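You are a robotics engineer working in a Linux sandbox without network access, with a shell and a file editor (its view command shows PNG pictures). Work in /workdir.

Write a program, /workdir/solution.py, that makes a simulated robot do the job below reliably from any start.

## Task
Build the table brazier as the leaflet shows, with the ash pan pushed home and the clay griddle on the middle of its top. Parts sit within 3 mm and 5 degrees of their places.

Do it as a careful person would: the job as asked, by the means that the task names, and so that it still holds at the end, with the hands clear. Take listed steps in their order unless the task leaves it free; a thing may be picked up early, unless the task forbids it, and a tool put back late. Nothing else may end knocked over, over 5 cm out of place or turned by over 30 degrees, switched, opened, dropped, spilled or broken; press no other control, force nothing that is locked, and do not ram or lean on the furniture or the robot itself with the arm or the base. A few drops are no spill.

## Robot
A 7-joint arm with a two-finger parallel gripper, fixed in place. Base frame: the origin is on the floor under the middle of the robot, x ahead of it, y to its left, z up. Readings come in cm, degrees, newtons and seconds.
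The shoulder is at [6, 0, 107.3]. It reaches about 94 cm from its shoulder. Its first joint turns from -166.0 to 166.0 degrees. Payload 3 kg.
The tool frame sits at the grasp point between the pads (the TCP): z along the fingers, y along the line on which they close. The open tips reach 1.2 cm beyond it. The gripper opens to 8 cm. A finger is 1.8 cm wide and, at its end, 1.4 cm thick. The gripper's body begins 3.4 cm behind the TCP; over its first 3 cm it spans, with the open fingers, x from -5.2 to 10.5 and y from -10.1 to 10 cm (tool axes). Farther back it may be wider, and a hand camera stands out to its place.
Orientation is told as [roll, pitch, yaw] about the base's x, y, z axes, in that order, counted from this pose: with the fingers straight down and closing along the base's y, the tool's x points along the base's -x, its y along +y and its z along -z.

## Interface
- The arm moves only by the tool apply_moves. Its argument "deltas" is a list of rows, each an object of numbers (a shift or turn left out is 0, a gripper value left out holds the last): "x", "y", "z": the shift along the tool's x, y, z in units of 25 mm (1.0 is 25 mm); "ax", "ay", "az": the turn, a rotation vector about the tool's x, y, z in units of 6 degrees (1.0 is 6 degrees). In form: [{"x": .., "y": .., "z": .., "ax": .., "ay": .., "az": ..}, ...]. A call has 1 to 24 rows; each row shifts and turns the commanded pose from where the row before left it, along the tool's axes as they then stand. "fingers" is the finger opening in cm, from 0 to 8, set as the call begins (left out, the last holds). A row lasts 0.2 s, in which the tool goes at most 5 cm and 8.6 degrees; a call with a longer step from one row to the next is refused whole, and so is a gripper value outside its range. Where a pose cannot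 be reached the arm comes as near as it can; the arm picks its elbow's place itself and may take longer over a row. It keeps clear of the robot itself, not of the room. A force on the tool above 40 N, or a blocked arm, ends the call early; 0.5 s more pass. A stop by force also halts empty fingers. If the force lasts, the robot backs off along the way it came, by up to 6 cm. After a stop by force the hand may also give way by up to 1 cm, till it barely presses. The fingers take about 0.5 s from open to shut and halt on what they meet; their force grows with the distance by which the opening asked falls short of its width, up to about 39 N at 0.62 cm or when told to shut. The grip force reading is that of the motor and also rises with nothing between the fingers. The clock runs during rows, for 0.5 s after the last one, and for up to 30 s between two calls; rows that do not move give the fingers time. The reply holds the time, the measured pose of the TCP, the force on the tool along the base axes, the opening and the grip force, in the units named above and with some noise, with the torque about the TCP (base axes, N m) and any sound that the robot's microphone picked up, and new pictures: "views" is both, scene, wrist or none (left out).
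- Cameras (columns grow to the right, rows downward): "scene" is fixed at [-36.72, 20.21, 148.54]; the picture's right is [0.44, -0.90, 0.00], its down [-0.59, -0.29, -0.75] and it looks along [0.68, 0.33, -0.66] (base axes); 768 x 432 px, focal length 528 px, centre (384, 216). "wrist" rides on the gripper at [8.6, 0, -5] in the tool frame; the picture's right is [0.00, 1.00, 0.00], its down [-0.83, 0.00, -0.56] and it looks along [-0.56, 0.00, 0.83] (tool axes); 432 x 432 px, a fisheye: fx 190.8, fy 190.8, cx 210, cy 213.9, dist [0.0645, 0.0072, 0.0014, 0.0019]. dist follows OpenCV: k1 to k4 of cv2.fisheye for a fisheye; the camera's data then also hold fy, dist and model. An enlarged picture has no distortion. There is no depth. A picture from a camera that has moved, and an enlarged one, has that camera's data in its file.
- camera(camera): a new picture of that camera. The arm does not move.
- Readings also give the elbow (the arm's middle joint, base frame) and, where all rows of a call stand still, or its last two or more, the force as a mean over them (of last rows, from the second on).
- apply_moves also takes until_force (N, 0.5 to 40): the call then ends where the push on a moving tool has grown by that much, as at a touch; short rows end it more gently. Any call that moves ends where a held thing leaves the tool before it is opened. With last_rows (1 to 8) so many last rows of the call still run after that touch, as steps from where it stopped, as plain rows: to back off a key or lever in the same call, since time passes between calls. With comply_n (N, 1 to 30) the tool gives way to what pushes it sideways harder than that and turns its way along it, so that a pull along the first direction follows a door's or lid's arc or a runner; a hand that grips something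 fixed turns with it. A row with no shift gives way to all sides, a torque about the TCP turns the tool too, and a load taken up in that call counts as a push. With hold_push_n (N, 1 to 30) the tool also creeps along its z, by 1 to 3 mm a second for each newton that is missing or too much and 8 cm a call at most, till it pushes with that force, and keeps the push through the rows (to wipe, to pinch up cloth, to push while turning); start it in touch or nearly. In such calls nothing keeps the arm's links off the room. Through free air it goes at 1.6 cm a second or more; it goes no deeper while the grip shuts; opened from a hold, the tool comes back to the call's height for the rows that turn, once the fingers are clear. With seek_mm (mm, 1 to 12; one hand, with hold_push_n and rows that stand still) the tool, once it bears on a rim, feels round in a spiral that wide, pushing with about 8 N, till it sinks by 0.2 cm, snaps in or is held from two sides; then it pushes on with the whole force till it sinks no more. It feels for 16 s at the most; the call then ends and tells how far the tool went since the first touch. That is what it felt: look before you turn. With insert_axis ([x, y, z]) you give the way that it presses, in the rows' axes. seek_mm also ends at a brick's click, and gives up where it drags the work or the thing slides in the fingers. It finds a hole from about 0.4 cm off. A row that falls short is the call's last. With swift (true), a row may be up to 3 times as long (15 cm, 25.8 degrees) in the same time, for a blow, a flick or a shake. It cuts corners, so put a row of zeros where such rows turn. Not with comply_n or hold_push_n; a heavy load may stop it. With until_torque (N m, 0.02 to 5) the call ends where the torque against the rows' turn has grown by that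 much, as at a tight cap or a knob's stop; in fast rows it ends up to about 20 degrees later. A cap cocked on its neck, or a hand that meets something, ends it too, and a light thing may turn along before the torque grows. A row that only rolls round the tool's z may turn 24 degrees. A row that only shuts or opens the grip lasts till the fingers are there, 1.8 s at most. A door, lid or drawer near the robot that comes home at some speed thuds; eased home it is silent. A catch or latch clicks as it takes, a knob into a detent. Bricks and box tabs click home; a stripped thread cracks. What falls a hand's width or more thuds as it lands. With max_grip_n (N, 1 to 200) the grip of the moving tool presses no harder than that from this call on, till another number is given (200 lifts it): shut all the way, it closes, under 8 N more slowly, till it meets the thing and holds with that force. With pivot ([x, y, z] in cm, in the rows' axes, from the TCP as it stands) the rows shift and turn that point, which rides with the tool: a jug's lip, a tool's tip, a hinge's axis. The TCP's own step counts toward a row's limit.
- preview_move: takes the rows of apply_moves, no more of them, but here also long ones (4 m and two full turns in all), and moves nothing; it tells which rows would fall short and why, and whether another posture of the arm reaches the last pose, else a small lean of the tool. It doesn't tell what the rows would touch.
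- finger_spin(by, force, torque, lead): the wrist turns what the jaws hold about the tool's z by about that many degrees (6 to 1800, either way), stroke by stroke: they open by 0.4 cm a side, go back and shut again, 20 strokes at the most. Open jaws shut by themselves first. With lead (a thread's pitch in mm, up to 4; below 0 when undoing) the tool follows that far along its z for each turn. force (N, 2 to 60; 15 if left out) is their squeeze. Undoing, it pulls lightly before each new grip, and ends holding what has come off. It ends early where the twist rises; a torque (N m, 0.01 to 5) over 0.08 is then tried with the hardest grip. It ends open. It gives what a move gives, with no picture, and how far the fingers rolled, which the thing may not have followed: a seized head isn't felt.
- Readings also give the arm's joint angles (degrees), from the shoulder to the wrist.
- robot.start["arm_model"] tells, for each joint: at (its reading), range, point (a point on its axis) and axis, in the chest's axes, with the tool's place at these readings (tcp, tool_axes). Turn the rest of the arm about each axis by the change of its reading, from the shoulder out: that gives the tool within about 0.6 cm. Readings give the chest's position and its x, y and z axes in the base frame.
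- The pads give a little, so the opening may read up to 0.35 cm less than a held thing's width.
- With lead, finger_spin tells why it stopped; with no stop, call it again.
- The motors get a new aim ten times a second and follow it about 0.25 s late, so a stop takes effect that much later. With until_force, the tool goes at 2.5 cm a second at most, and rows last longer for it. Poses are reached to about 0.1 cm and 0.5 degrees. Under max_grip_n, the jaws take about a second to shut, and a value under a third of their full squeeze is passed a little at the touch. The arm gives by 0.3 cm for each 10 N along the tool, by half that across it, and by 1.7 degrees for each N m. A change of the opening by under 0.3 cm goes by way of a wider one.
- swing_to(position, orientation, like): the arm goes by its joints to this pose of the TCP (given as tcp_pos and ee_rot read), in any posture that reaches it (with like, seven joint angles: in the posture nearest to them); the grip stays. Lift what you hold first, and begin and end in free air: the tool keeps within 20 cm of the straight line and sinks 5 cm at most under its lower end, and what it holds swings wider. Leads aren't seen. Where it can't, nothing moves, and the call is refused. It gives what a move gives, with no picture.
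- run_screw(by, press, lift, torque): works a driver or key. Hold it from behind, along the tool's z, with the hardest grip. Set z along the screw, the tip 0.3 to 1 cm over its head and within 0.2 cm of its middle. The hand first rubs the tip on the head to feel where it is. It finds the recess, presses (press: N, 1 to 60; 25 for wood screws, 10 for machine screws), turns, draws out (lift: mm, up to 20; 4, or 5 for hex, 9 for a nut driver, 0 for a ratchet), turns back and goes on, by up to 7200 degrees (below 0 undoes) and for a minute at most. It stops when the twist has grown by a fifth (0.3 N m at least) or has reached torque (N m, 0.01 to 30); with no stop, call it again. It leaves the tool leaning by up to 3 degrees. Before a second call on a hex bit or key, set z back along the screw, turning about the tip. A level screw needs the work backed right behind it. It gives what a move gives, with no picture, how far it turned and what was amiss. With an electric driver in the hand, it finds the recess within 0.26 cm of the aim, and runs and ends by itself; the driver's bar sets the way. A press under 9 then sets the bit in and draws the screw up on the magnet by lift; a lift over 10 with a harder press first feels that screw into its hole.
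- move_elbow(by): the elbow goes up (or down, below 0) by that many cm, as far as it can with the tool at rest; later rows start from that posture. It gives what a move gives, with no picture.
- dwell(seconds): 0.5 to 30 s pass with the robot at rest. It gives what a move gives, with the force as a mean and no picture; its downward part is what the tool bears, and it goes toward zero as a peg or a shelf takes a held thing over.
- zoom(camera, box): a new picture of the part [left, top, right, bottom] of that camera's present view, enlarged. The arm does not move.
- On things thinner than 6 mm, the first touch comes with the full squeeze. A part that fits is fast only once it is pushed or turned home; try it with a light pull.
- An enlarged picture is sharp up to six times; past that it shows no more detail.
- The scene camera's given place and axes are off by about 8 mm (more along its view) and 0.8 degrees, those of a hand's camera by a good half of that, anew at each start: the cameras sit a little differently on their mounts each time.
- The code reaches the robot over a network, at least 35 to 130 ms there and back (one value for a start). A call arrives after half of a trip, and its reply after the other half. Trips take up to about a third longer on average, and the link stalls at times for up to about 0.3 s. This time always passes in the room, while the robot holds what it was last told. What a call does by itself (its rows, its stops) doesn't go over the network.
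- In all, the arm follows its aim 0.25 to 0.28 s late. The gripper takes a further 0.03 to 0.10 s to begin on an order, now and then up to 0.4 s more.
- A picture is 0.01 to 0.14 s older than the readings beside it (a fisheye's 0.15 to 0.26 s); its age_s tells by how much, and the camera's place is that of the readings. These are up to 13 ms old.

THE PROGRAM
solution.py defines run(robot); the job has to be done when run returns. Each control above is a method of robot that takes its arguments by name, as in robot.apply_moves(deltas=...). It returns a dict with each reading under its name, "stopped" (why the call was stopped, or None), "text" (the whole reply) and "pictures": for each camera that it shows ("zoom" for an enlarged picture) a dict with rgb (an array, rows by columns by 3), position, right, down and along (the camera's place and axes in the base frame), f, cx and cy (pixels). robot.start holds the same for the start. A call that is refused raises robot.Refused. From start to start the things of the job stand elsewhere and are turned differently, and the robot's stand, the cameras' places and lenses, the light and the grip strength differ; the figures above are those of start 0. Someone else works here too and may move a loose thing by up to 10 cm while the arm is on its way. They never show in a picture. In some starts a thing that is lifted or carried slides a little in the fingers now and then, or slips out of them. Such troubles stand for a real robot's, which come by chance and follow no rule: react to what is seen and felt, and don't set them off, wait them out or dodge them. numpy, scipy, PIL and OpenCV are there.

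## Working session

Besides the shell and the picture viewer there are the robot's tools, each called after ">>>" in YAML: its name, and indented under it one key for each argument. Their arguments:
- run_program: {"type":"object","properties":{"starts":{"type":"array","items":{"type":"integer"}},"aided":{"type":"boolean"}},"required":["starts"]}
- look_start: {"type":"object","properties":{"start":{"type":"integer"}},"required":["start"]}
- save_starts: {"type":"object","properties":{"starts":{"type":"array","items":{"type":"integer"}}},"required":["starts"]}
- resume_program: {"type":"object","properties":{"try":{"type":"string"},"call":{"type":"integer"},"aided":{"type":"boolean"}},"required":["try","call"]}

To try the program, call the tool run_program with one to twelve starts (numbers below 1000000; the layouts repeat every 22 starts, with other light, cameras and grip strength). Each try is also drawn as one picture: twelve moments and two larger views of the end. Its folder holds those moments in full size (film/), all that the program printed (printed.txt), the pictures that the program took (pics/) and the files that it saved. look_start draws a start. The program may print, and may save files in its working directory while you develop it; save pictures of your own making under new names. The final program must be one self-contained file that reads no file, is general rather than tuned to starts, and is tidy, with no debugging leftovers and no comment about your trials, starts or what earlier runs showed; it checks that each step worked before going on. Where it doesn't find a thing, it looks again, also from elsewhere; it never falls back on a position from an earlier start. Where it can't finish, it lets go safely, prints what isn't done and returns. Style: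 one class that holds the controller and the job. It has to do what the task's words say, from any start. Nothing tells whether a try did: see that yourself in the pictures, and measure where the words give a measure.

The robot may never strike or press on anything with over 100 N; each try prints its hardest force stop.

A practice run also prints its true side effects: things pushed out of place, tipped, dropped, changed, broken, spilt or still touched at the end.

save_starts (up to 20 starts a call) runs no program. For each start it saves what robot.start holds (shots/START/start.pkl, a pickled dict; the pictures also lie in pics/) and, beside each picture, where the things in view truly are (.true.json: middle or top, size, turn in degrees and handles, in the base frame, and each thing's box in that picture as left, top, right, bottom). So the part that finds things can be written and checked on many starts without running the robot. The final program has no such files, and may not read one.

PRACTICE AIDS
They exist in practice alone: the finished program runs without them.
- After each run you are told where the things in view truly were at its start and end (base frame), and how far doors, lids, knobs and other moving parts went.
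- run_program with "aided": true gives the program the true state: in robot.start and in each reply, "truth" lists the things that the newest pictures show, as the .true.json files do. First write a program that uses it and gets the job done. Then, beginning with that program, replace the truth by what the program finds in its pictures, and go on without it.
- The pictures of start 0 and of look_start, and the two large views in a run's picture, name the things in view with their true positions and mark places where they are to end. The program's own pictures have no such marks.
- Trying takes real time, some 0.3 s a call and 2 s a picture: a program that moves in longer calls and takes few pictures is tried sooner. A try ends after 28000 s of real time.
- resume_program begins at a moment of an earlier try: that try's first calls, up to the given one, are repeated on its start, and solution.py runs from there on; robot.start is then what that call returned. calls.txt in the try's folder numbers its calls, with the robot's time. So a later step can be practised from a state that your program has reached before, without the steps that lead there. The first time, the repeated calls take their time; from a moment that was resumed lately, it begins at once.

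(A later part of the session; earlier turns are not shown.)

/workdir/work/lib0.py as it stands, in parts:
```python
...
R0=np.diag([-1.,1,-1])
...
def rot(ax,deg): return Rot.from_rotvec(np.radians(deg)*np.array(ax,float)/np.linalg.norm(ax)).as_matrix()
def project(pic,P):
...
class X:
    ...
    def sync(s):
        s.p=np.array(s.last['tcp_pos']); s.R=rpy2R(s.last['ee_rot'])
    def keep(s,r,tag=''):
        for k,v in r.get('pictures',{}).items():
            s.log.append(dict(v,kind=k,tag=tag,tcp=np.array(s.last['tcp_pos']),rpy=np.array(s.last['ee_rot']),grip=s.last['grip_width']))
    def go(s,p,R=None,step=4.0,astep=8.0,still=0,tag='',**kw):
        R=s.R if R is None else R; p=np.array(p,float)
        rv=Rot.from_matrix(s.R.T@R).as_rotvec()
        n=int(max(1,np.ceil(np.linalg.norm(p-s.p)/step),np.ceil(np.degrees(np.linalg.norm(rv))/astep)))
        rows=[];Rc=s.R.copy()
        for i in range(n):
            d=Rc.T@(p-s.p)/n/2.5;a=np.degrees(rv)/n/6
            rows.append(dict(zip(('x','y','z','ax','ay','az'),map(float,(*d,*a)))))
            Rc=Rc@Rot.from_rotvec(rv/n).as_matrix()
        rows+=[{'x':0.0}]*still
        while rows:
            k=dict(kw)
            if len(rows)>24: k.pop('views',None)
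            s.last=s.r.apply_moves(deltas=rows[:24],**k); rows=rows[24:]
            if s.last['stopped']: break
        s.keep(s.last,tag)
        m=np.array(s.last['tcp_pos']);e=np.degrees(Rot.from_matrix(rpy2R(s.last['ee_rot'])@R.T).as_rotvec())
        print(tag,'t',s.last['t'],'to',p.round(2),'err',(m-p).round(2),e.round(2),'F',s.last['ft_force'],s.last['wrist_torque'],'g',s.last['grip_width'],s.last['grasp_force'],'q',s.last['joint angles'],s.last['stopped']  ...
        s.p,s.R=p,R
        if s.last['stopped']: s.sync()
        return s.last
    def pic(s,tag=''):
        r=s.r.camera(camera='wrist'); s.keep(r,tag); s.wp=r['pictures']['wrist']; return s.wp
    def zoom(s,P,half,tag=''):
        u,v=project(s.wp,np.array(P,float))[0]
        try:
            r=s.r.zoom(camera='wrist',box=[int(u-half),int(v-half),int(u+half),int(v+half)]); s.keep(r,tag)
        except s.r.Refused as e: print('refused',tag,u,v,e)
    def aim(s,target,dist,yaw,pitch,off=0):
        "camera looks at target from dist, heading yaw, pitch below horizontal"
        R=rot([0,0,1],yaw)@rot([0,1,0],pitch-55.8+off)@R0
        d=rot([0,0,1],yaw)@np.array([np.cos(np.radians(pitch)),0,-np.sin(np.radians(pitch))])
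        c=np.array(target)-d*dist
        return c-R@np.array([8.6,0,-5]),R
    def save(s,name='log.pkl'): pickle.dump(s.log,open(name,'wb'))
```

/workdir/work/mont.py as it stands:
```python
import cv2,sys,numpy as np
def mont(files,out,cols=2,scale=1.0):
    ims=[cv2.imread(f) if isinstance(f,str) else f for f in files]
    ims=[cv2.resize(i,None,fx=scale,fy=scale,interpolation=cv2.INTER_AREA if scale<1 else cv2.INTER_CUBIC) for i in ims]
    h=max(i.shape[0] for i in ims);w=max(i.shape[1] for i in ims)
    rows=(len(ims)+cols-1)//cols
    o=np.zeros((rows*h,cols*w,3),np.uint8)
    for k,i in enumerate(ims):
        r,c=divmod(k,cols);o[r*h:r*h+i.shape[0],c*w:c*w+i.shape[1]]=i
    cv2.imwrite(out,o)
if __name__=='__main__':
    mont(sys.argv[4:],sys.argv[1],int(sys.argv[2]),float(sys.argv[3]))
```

```bash
cd /workdir; grep -n -v '^ t' runs/005_start0/printed.txt | cut -c1-210 | head -16; cat > work/show.py <<'E'
import pickle,sys,cv2
sys.path.insert(0,'/workdir/work')
from mont import mont
L=pickle.load(open(sys.argv[1]+'/log.pkl','rb'))
ims=[]
for p in L:
    if p['kind']=='zoom' and (len(sys.argv)<3 or any(p['tag'].startswith(a) for a in sys.argv[2:])):
        i=p['rgb'][...,::-1].copy();cv2.putText(i,p['tag'],(5,20),0,.7,(0,255,0),2);ims.append(i)
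mont(ims,'/workdir/work/m1.png',4)
E
python3 work/show.py runs/005_start0
```

```text
4:grid0 t 7.6 to [ 2.8  52.36 89.22] err [ 0.09 -0.08  0.02] [ 0.   -0.19  0.05] F [-0.9, -0.4, 0.4] [0.0, -0.01, -0.02] g 7.98 0.1 q [68.1, 19.5, 25.8, 121.1, -9.2, 55.9, 9.9] 
7:grid1 t 12.8 to [-4.59 46.21 91.56] err [-0.07 -0.06 -0.04] [0.05 0.13 0.14] F [-0.7, 0.1, -0.2] [0.01, 0.01, -0.01] g 7.98 0.0 q [74.4, 3.4, 32.9, 141.1, -36.0, 40.7, 115.8] 
10:frame0 t 17.8 to [ 1.   71.14 87.74] err [-0.02  0.    0.04] [ 0.1  -0.1   0.02] F [0.1, 0.5, 0.0] [0.0, 0.01, 0.01] g 7.98 0.0 q [75.5, 56.0, 30.0, 64.8, -23.4, 79.4, 14.2] 
13:frame1 t 22.5 to [-3.09 63.41 90.92] err [-0.05 -0.11  0.  ] [ 0.06  0.35 -0.02] F [0.2, 0.4, -0.4] [-0.04, -0.02, 0.03] g 7.98 0.0 q [80.1, 25.6, 20.9, 112.7, -35.3, 38.8, 80.4] 
16:wall0 t 28.5 to [36.1  72.72 86.88] err [-5.73 -1.03  0.  ] [ 5.19 -1.96 -6.61] F [-0.2, 0.1, 0.2] [0.04, 0.03, -0.03] g 7.98 0.0 q [69.1, 73.4, 11.3, 28.5, -14.8, 92.2, -8.2] 
19:wall1 t 33.5 to [35.35 59.36 92.26] err [-7.27 -1.14 -1.2 ] [ 4.99 -1.91 -6.51] F [0.7, -0.1, 0.0] [-0.01, -0.02, -0.05] g 7.98 0.1 q [56.7, 19.9, 12.0, 129.2, -1.6, 5.5, -10.1] 
22:wall2 t 38.7 to [31.72 67.9  91.86] err [-6.3  -0.71 -0.67] [ 4.87 -2.03 -6.56] F [0.0, -0.5, 0.7] [0.02, 0.0, 0.04] g 7.98 0.0 q [91.6, 34.7, -18.2, 97.2, -2.4, 43.1, 85.8] 
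25:wall3 t 46.1 to [40.48 67.9  91.86] err [-6.53 -1.72 -0.33] [ 5.14 -1.95 -6.41] F [0.3, -0.8, 0.2] [0.0, -0.03, 0.01] g 7.98 0.0 q [43.6, 41.8, 27.3, 86.5, -9.3, 53.5, -104.3] 
28:grate0 t 50.8 to [58.47 76.74 85.88] err [-16.16  -6.01   2.68] [17.66  4.94 43.25] F [0.6, -0.5, -0.5] [0.01, 0.0, 0.02] g 7.98 0.1 q [60.3, 76.4, 11.2, 21.7, -10.6, 85.3, -54.6] 
29:refused grate0 71.57316630198918 140.6986404062022 -13 is not a number from 0 to 432
32:grate1 t 57.1 to [54.01 68.81 89.88] err [-8.99 -7.51 -0.11] [17.36  4.83 43.27] F [0.3, 0.0, -0.2] [-0.03, 0.02, 0.0] g 7.98 0.0 q [33.8, 39.0, 24.2, 98.9, 23.6, 29.1, -55.4] 
35:pan0 t 62.2 to [60.7  51.31 85.88] err [-0.01  3.51 -5.1 ] [17.47  4.86 43.29] F [-0.2, 0.0, 0.2] [0.0, 0.0, 0.0] g 7.98 0.0 q [38.5, 60.9, 10.9, 63.5, -13.7, 54.9, -81.8] 
38:pan1 t 66.5 to [60.7 41.  87.6] err [ 7.98  4.98 -3.53] [17.15  4.89 43.18] F [0.0, -0.1, 0.2] [-0.02, 0.03, 0.01] g 7.98 0.1 q [18.3, 83.1, 32.1, 25.8, 9.5, 85.3, -109.4] 
41:pan2 t 72.5 to [53.54 46.4  90.85] err [ 6.85 -2.37 -2.25] [17.52  4.73 43.2 ] F [-0.3, 0.6, 0.2] [-0.02, 0.03, 0.02] g 7.98 0.1 q [14.7, 35.5, 24.9, 107.9, 18.5, 19.9, -23.8] 
44:pan3 t 79.0 to [63.92 46.4  88.35] err [ 0.98  3.12 -1.89] [ 14.58  13.84 -16.48] F [-0.2, 1.2, -0.2] [0.02, 0.02, 0.0] g 7.98 0.0 q [19.1, 76.0, 38.5, 36.3, -5.4, 83.9, -129.9] 
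47:rack0 t 84.5 to [43.5  53.03 91.37] err [4.98 6.96 4.82] [ 14.66  13.69 -16.7 ] F [-0.1, -0.4, 0.1] [-0.03, -0.02, 0.02] g 7.98 0.0 q [42.3, 52.7, 17.4, 54.4, -1.6, 85.8, -21.1] 
```

View /workdir/work/m1.png

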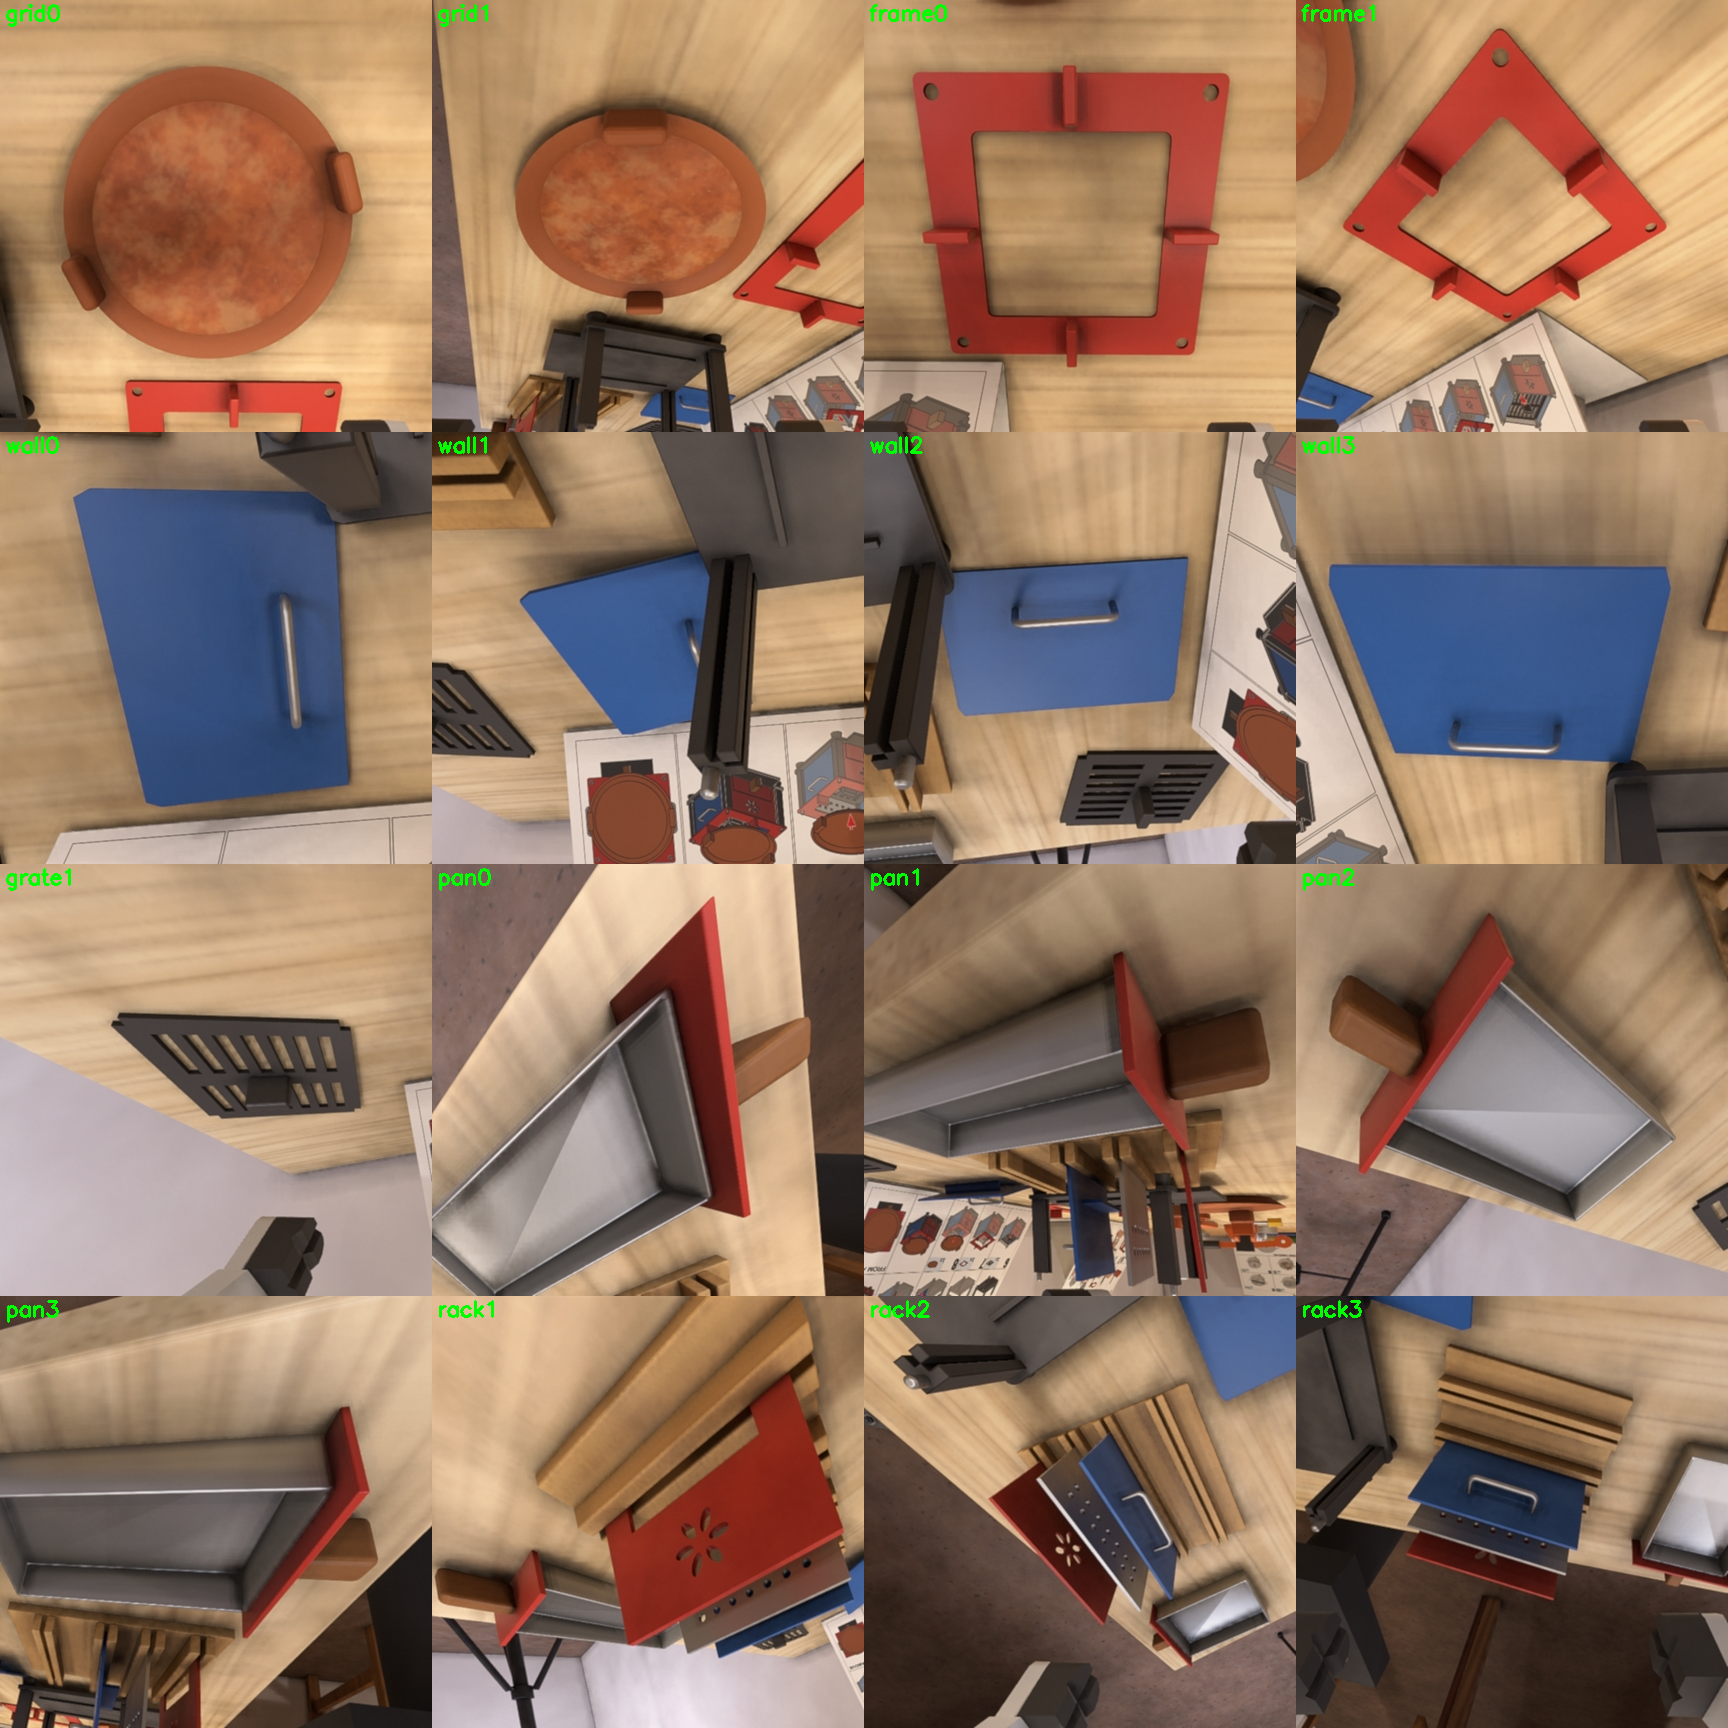

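```bash
cd /workdir; python3 - <<'E'
s=open('work/lib0.py').read()
s=s.replace("if s.last['stopped']: s.sync()\n        return","if s.last['stopped'] or np.linalg.norm(m-p)>0.6 or np.linalg.norm(e)>2: print('SHORT',s.last['text']); s.sync()\n        return")
s=s.replace("box=[int(u-half),int(v-half),int(u+half),int(v+half)]","box=[int(np.clip(a,0,432)) for a in (u-half,v-half,u+half,v+half)]")
s+='''    def szoom(s,P,half,tag=''):
        u,v=project(s.r.start['pictures']['scene'],np.array(P,float))[0]
        r=s.r.zoom(camera='scene',box=[int(np.clip(a,0,m)) for a,m in ((u-half*16/9,768),(v-half,432),(u+half*16/9,768),(v+half,432))]); s.keep(r,tag)
'''
open('work/lib0.py','w').write(s)
E
cat > work/e1.py <<'E'
def run(robot):
    x=X(robot)
    print(robot.preview_move(deltas=[{'x':-20.0},{'az':10.0}]))
    print(robot.preview_move(deltas=[{'x':-2.0},{'az':3.0}]))
    sc=robot.start['pictures']['scene']['position']
    # gripper shape
    p=np.array([58,15,110.])
    b=np.degrees(np.arctan2(*(sc-p)[1::-1])); el=np.degrees(np.arctan2((sc-p)[2],np.linalg.norm((sc-p)[:2])))
    print(b,el,project(robot.start['pictures']['scene'],p))
    for k,(P,yaw) in enumerate([([42,36,96],0),([42,36,96],90),([42,36,96],180)]):
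        b=np.degrees(np.arctan2(*(sc-P)[1::-1]))
        R=rot([0,0,1],b)@rot([0,1,0],-28)@rot([0,0,1],yaw)@R0
        x.go(P,R,still=2,tag=f'hand{k}',fingers=[8,3,0][k])
        x.szoom(np.array(P)-R[:,2]*7,75,f'hand{k}')
        x.pic(f'fing{k}'); x.zoom(x.p,90 if k==0 else 50,f'fing{k}')
    x.go([42,36,100],rot([0,0,1],90)@R0,fingers=8)
    G=[('leaf',[30,79,85],[(90,35,27)],100),
       ('grate',[48.1,60.4,75.5],[(55,75,19),(85,45,24)],85),
       ('pan',[64.9,47,75.5],[(40,75,19),(80,45,22),(0,45,24)],85),
       ('rack',[48.8,42,79],[(87,85,22),(87,25,26),(-3,60,22),(177,65,22)],95),
       ('base',[28.5,49.1,78],[(60,25,32)],70)]
    for name,c,vs,h in G:
        for k,(yaw,pitch,dist) in enumerate(vs):
            p,R=x.aim(c,dist,yaw,pitch,-10)
            x.go([x.p[0],x.p[1],max(x.p[2],95)])
            x.go([p[0],p[1],max(p[2],95)],R)
            x.go(p,R,still=2,tag=f'{name}{k}')
            x.pic(f'{name}{k}')
            x.zoom(c,h,f'{name}{k}')
            if name=='leaf':
                for q in ([15,75,80],[24,75,80],[40,75,80],[47,75,80],[31,81,91],[40,81,91]): x.zoom(q,40,'leafz')
    x.save()
E
cat work/lib0.py work/e1.py > solution.py
```

```text
(no output)
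```

>>> run_program:
  starts: [35]
  aided: true

```text
start 35: the program ran to its end; ended at 67 s after 76 calls; force stops 0; side effects: none; picture: runs/006_start35/film.png
truly, at the start (base frame, cm): pierced wall middle [48.6, 39.4, 79.3], turned -3.0 degrees; handle wall middle [48.8, 42.7, 79.3], turned -3.0 degrees; handle wall middle [49.0, 47.3, 79.3], turned -3.0 degrees; draught wall middle [48.5, 36.1, 79.3], turned -3.0 degrees; ash pan middle [64.9, 47.0, 75.7], turned -8.0 degrees; fire grate middle [48.1, 60.4, 75.5], turned 82.0 degrees; pot frame middle [6.0, 62.5, 75.0], turned 0.0 degrees; clay griddle middle [8.0, 44.0, 75.5], turned 20.0 degrees; brazier base middle [28.5, 49.1, 79.9], turned 0.0 degrees; wall rack middle [48.8, 42.2, 75.1], turned -3.0 degrees
truly, at the end (base frame, cm): pierced wall middle [48.6, 39.4, 79.3], turned -3.0 degrees; handle wall middle [48.8, 42.7, 79.3], turned -3.0 degrees; handle wall middle [49.0, 47.3, 79.3], turned -3.0 degrees; draught wall middle [48.5, 36.1, 79.3], turned -3.0 degrees; ash pan middle [64.9, 47.0, 75.7], turned -8.0 degrees; fire grate middle [48.1, 60.4, 75.5], turned 82.0 degrees; pot frame middle [6.0, 62.5, 75.0], turned 0.0 degrees; clay griddle middle [8.0, 44.0, 75.5], turned 20.0 degrees; wall rack middle [48.8, 42.2, 75.1], turned -3.0 degrees; brazier base middle [28.5, 49.1, 79.9], turned 0.0 degrees; brazier leaflet middle [31.5, 80.4, 87.3], turned 0.0 degrees
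]
chest position: [0.01, 0.01, 107.32]
chest axes: [[1.0, 0.0001, 0.0], [-0.0001, 1.0, 0.0], [0.0, 0.0, 1.0]]
rack3 t 63.1 to [49.43 41.97 94.06] err [-1.09  0.06  1.03] [-2.96  0.23 66.85] F [0.6, 0.0, -0.7] [0.02, -0.01, -0.01] g 8.0 0.0 q [109.6, 98.5, -105.4, 107.9, 90.2, 106.4, 118.6] 
SHORT t: 63.1
tcp_pos: [48.34, 42.03, 95.09]
ee_rot: [2.3, -2.4, -116.2]
ft_force: [0.6, 0.0, -0.7]
wrist_torque: [0.02, -0.01, -0.01]
grip_width: 8.0
grasp_force: 0.0
joint angles: [109.6, 98.5, -105.4, 107.9, 90.2, 106.4, 118.6]
elbow: [3.19, 32.29, 104.96]
out of reach, approached as far as the arm can: row 1 (row 1: joint 2, 7 at its end (1 is at the shoulder); short by 0.3 cm and 7.0 degrees)
joints allow a turn about the tool's z of: [0.0, -320.0]
chest position: [0.01, -0.0, 107.32]
chest axes: [[1.0, 0.0, 0.0], [0.0, 1.0, 0.0001], [0.0, -0.0001, 1.0]]
 t 64.1 to [48.34 42.03 95.09] err [ 0.    0.01 -0.01] [-0.09  0.04  0.  ] F [0.7, 0.1, 0.1] [0.02, 0.0, -0.01] g 8.0 0.1 q [109.6, 98.5, -105.4, 107.9, 90.2, 106.4, 118.6] 
 t 66.3 to [18.89 32.45 95.  ] err [20.03  6.54  0.17] [  20.37   33.76 -113.43] F [0.2, 0.6, -0.5] [0.03, -0.01, 0.02] g 8.0 0.0 q [140.6, 96.4, -97.5, 134.3, 84.3, 79.7, 70.1] 
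SHORT t: 66.3
tcp_pos: [38.92, 38.99, 95.17]
ee_rot: [17.4, -11.5, -65.2]
ft_force: [0.2, 0.6, -0.5]
wrist_torque: [0.03, -0.01, 0.02]
grip_width: 8.0
grasp_force: 0.0
joint angles: [140.6, 96.4, -97.5, 134.3, 84.3, 79.7, 70.1]
elbow: [-13.38, 26.08, 104.55]
out of reach, approached as far as the arm can: row 8 (row 8: the arm would meet the robot's body; short by 1.4 cm and 8.0 degrees)
joints allow a turn about the tool's z of: [40.0, -10.0]
chest position: [0.01, 0.01, 107.32]
chest axes: [[1.0, 0.0001, 0.0], [-0.0001, 1.0, 0.0], [0.0, 0.0, 1.0]]
base0 t 67.1 to [18.89 32.45 93.36] err [20.02  6.53  1.81] [  20.44   33.76 -113.28] F [-0.5, 0.0, 0.0] [0.01, -0.04, 0.01] g 8.0 0.1 q [140.6, 96.4, -97.5, 134.4, 84.3, 79.6, 70.0] 
SHORT t: 67.1
tcp_pos: [38.91, 38.98, 95.17]
ee_rot: [17.5, -11.5, -65.1]
ft_force: [-0.5, 0.0, 0.0]
wrist_torque: [0.01, -0.04, 0.01]
grip_width: 8.0
grasp_force: 0.1
joint angles: [140.6, 96.4, -97.5, 134.4, 84.3, 79.6, 70.0]
elbow: [-13.38, 26.08, 104.55]
out of reach, approached as far as the arm can: row 1 (row 1: the arm would meet the robot's body; short by 1.4 cm and 8.0 degrees)
joints allow a turn about the tool's z of: [40.0, -10.0]
chest position: [0.01, 0.01, 107.32]
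chest axes: [[1.0, 0.0, 0.0], [0.0, 1.0, 0.0], [0.0, 0.0, 1.0]]
```

```bash
cd /workdir; head -2 runs/006_start35/printed.txt | cut -c1-900; python3 - <<'E'
import pickle,sys,cv2
sys.path.insert(0,'/workdir/work')
from mont import mont
L=pickle.load(open('runs/006_start35/log.pkl','rb'))
def g(t,k='zoom'): return [p['rgb'][...,::-1].copy() for p in L if p['tag'].startswith(t) and p['kind']==k]
mont([i[:,168:600] for i in g('hand')]+g('fing')+g('leaf')[1:]+g('grate')+g('pan')+g('rack')[:3],'work/m1.png',5,0.9)
E
```

```text
{'stopped': None, 'text': 'would fall short: row 1, 2 (row 1: the arm is stretched; short by 8.5 cm and 0.0 degrees; no clear posture reaches the last pose from here)', 'would fall short': 'row 1, 2 (row 1: the arm is stretched; short by 8.5 cm and 0.0 degrees; no clear posture reaches the last pose from here)', 'truth': [{'name': 'pierced wall', 'centre': [48.6, 39.4, 79.3], 'size': [12.6, 0.2, 9.0], 'yaw': -3.0, 'tilt': 0, 'foot_top_z': [74.8, 83.8]}, {'name': 'handle wall', 'centre': [48.8, 42.7, 79.3], 'size': [12.6, 3.4, 9.0], 'yaw': -3.0, 'tilt': 2, 'foot_top_z': [74.8, 83.9]}, {'name': 'handle wall', 'centre': [49.0, 47.3, 79.3], 'size': [12.6, 3.4, 9.0], 'yaw': -3.0, 'tilt': 2, 'foot_top_z': [74.8, 83.9]}, {'name': 'draught wall', 'centre': [48.5, 36.1, 79.3], 'size': [12.6, 0.2, 9.0], 'yaw': -3.0, 'tilt': 2, 'foot_top_z': [74.8, 83.8]}, {'name': 'ash pan', 'centre': [64.9, 47.0,
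{'stopped': None, 'text': 'every row is in reach', 'every row is in reach': '', 'truth': [{'name': 'pierced wall', 'centre': [48.6, 39.4, 79.3], 'size': [12.6, 0.2, 9.0], 'yaw': -3.0, 'tilt': 0, 'foot_top_z': [74.8, 83.8]}, {'name': 'handle wall', 'centre': [48.8, 42.7, 79.3], 'size': [12.6, 3.4, 9.0], 'yaw': -3.0, 'tilt': 2, 'foot_top_z': [74.8, 83.9]}, {'name': 'handle wall', 'centre': [49.0, 47.3, 79.3], 'size': [12.6, 3.4, 9.0], 'yaw': -3.0, 'tilt': 2, 'foot_top_z': [74.8, 83.9]}, {'name': 'draught wall', 'centre': [48.5, 36.1, 79.3], 'size': [12.6, 0.2, 9.0], 'yaw': -3.0, 'tilt': 2, 'foot_top_z': [74.8, 83.8]}, {'name': 'ash pan', 'centre': [64.9, 47.0, 75.7], 'size': [9.6, 14.8, 3.4], 'yaw': -8.0, 'tilt': 0, 'foot_top_z': [74.0, 77.4]}, {'name': 'fire grate', 'centre': [48.1, 60.4, 75.5], 'size': [12.6, 12.6, 3.0], 'yaw': 82.0, 'tilt': 0, 'foot_top_z': [74.0, 77.0]}, {'name': 'pot 
```

View /workdir/work/m1.png

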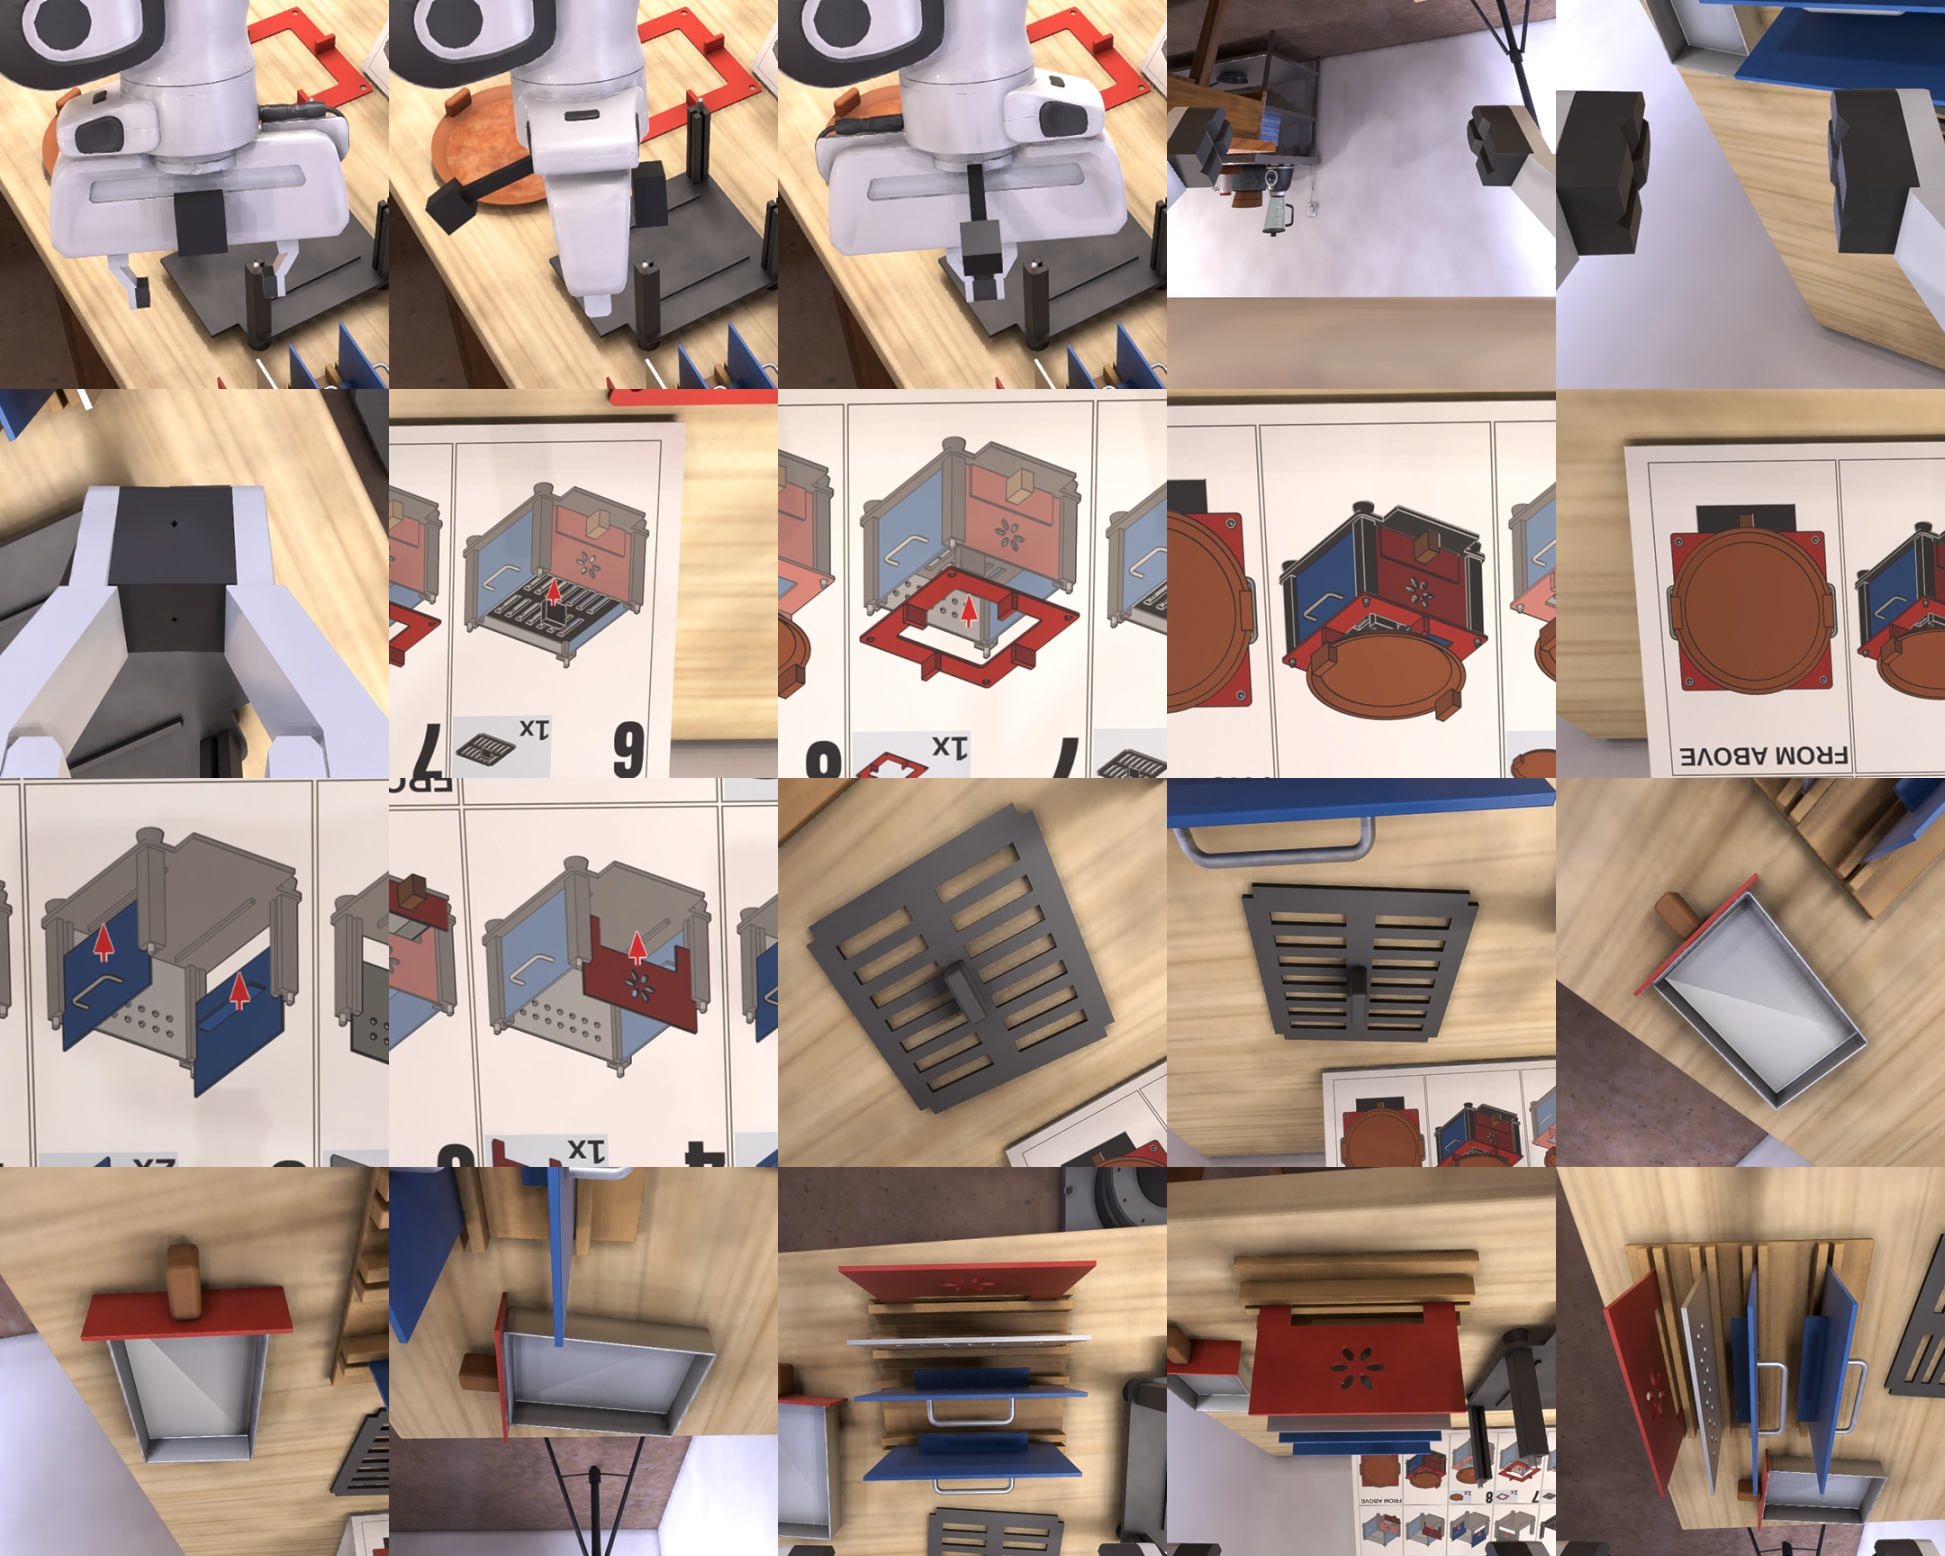

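```bash
cd /workdir; cat > work/cols.py <<'E'
import sys,json,pickle,numpy as np
sys.path.insert(0,'work')
from lib0 import *
rows={}
for s in range(28):
    st=pickle.load(open(f'shots/{s}/start.pkl','rb'))
    w=st['pictures']['wrist']; Rt=np.array(st['arm_model']['tool_axes']).T
    if s<5: print(Rt.T@(w['position']-st['tcp_pos']),Rt.T@w['along'],Rt.T@w['right'],w['cx'],w['cy'],w['dist'],st['ee_rot'])
    T=json.load(open(f'shots/{s}/pics/000_wrist.true.json'))['things']
    im=cv2.blur(w['rgb'].astype(np.float32),(3,3))
    def col(P):
        u,v=project(w,np.array(P,float))[0]
        if np.hypot(u-210,v-214)>200 or v>265 or v<2: return None
        return im[int(round(v)),int(round(u))]
    def add(k,c):
        if c is not None: rows.setdefault(k,[]).append([np.log(c[0]/c[1]),np.log(c[1]/c[2]),c.mean()])
    add('hand',im[400,210])
    for t in T:
        c=np.array(t['centre']); R=rot([0,0,1],t['yaw'])
        if t['name']=='handle wall' and t['tilt']>45: add('blue',col(c))
        if t['name']=='brazier base': add('base',col([c[0],c[1],75.6])); add('table',col(c*[1,1,0]+R@[0,-12,74]))
        if t['name']=='clay griddle': add('clay',col([c[0],c[1],74.6]))
        if t['name']=='pot frame': add('red',col(c*[1,1,0]+R@[6.3,3.5,74.3])); add('table',col([c[0],c[1],74]))
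        if t['name']=='ash pan': add('pan',col([c[0],c[1],74.2]))
        if t['name']=='draught wall': add('dr',col(c+R@[4,0,1]))
        if t['name']=='pierced wall': add('pi',col(c+R@[4,0,2]))
for k,v in rows.items():
    v=np.array(v);print(k,len(v),*[np.percentile(v[:,i],[0,15,50,85,100]).round(2) for i in range(3)])
E
python3 work/cols.py;  python3 work/mont.py work/m1.png 6 0.75 shots/{1,2,4,5,6,7,8,9,10,11,12,13,14,15,16,17,18,19}/pics/000_wrist.png
```

```text
[ 8.670008 -0.038266 -5.02    ] [-5.6230014e-01  5.8754000e-04  8.2690000e-01] [-8.0000000e-04  9.9999988e-01 -1.3000000e-03] 210.0 213.9 [0.0645 0.0072 0.0014 0.0019] [0.0, 0.0, 0.0]
[ 8.529495 -0.059495 -5.050859] [-0.56141725 -0.00128275  0.82755603] [-3.9988000e-04  9.9999988e-01  1.3000400e-03] 210.0 213.9 [0.0645 0.0072 0.0014 0.0019] [0.0, 0.0, 0.0]
[ 8.629505  0.048274 -5.050863] [-5.6231717e-01  8.1248000e-04  8.2695624e-01] [-9.00160000e-04  1.00000022e+00 -1.59989000e-03] 210.0 213.9 [0.0645 0.0072 0.0014 0.0019] [0.0, 0.0, 0.0]
[ 8.678484  0.018626 -5.062606] [-0.56255212 -0.00086106  0.82676894] [-3.99730000e-04  1.00000014e+00  8.00150000e-04] 210.0 213.9 [0.0645 0.0072 0.0014 0.0019] [0.0, 0.0, 0.0]
[ 8.619506  0.098634 -5.040872] [-0.56231744 -0.00116107  0.82695637] [-3.00004000e-03  1.00000027e+00 -4.99690000e-04] 210.0 213.9 [0.0645 0.0072 0.0014 0.0019] [0.0, 0.0, 0.0]
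hand 28 [0.04 0.06 0.1  0.12 0.14] [-0.1   0.03  0.07  0.11  0.16] [121.52 143.48 167.   195.6  220.04]
pi 18 [0.13 0.15 0.23 0.42 0.64] [0.09 0.11 0.17 0.26 0.3 ] [ 59.67  74.35  89.81 114.46 160.41]
dr 20 [0.2  0.47 0.76 1.26 1.37] [0.01 0.14 0.24 0.3  0.42] [ 47.7   65.49  84.83 114.1  139.48]
pan 16 [0.   0.   0.03 0.07 0.31] [-0.1  -0.08 -0.03 -0.01  0.04] [103.85 120.66 146.09 163.78 174.3 ]
blue 23 [-0.64 -0.56 -0.47 -0.27  0.12] [-0.65 -0.57 -0.5  -0.38 -0.03] [ 43.26  95.24 114.74 130.34 146.22]
base 19 [-0.    0.03  0.06  0.09  0.13] [-0.16 -0.05  0.02  0.07  0.09] [ 63.74  73.74  86.48 109.13 111.93]
table 31 [0.01 0.11 0.14 0.18 0.2 ] [0.08 0.19 0.25 0.3  0.32] [162.59 177.35 194.   212.07 234.15]
red 14 [0.91 0.95 1.01 1.07 1.14] [-0.04  0.09  0.2   0.22  0.28] [104.7  106.22 114.83 140.96 146.41]
clay 11 [0.49 0.52 0.53 0.56 0.61] [0.25 0.3  0.4  0.47 0.48] [105.63 110.57 126.15 130.83 149.44]
```

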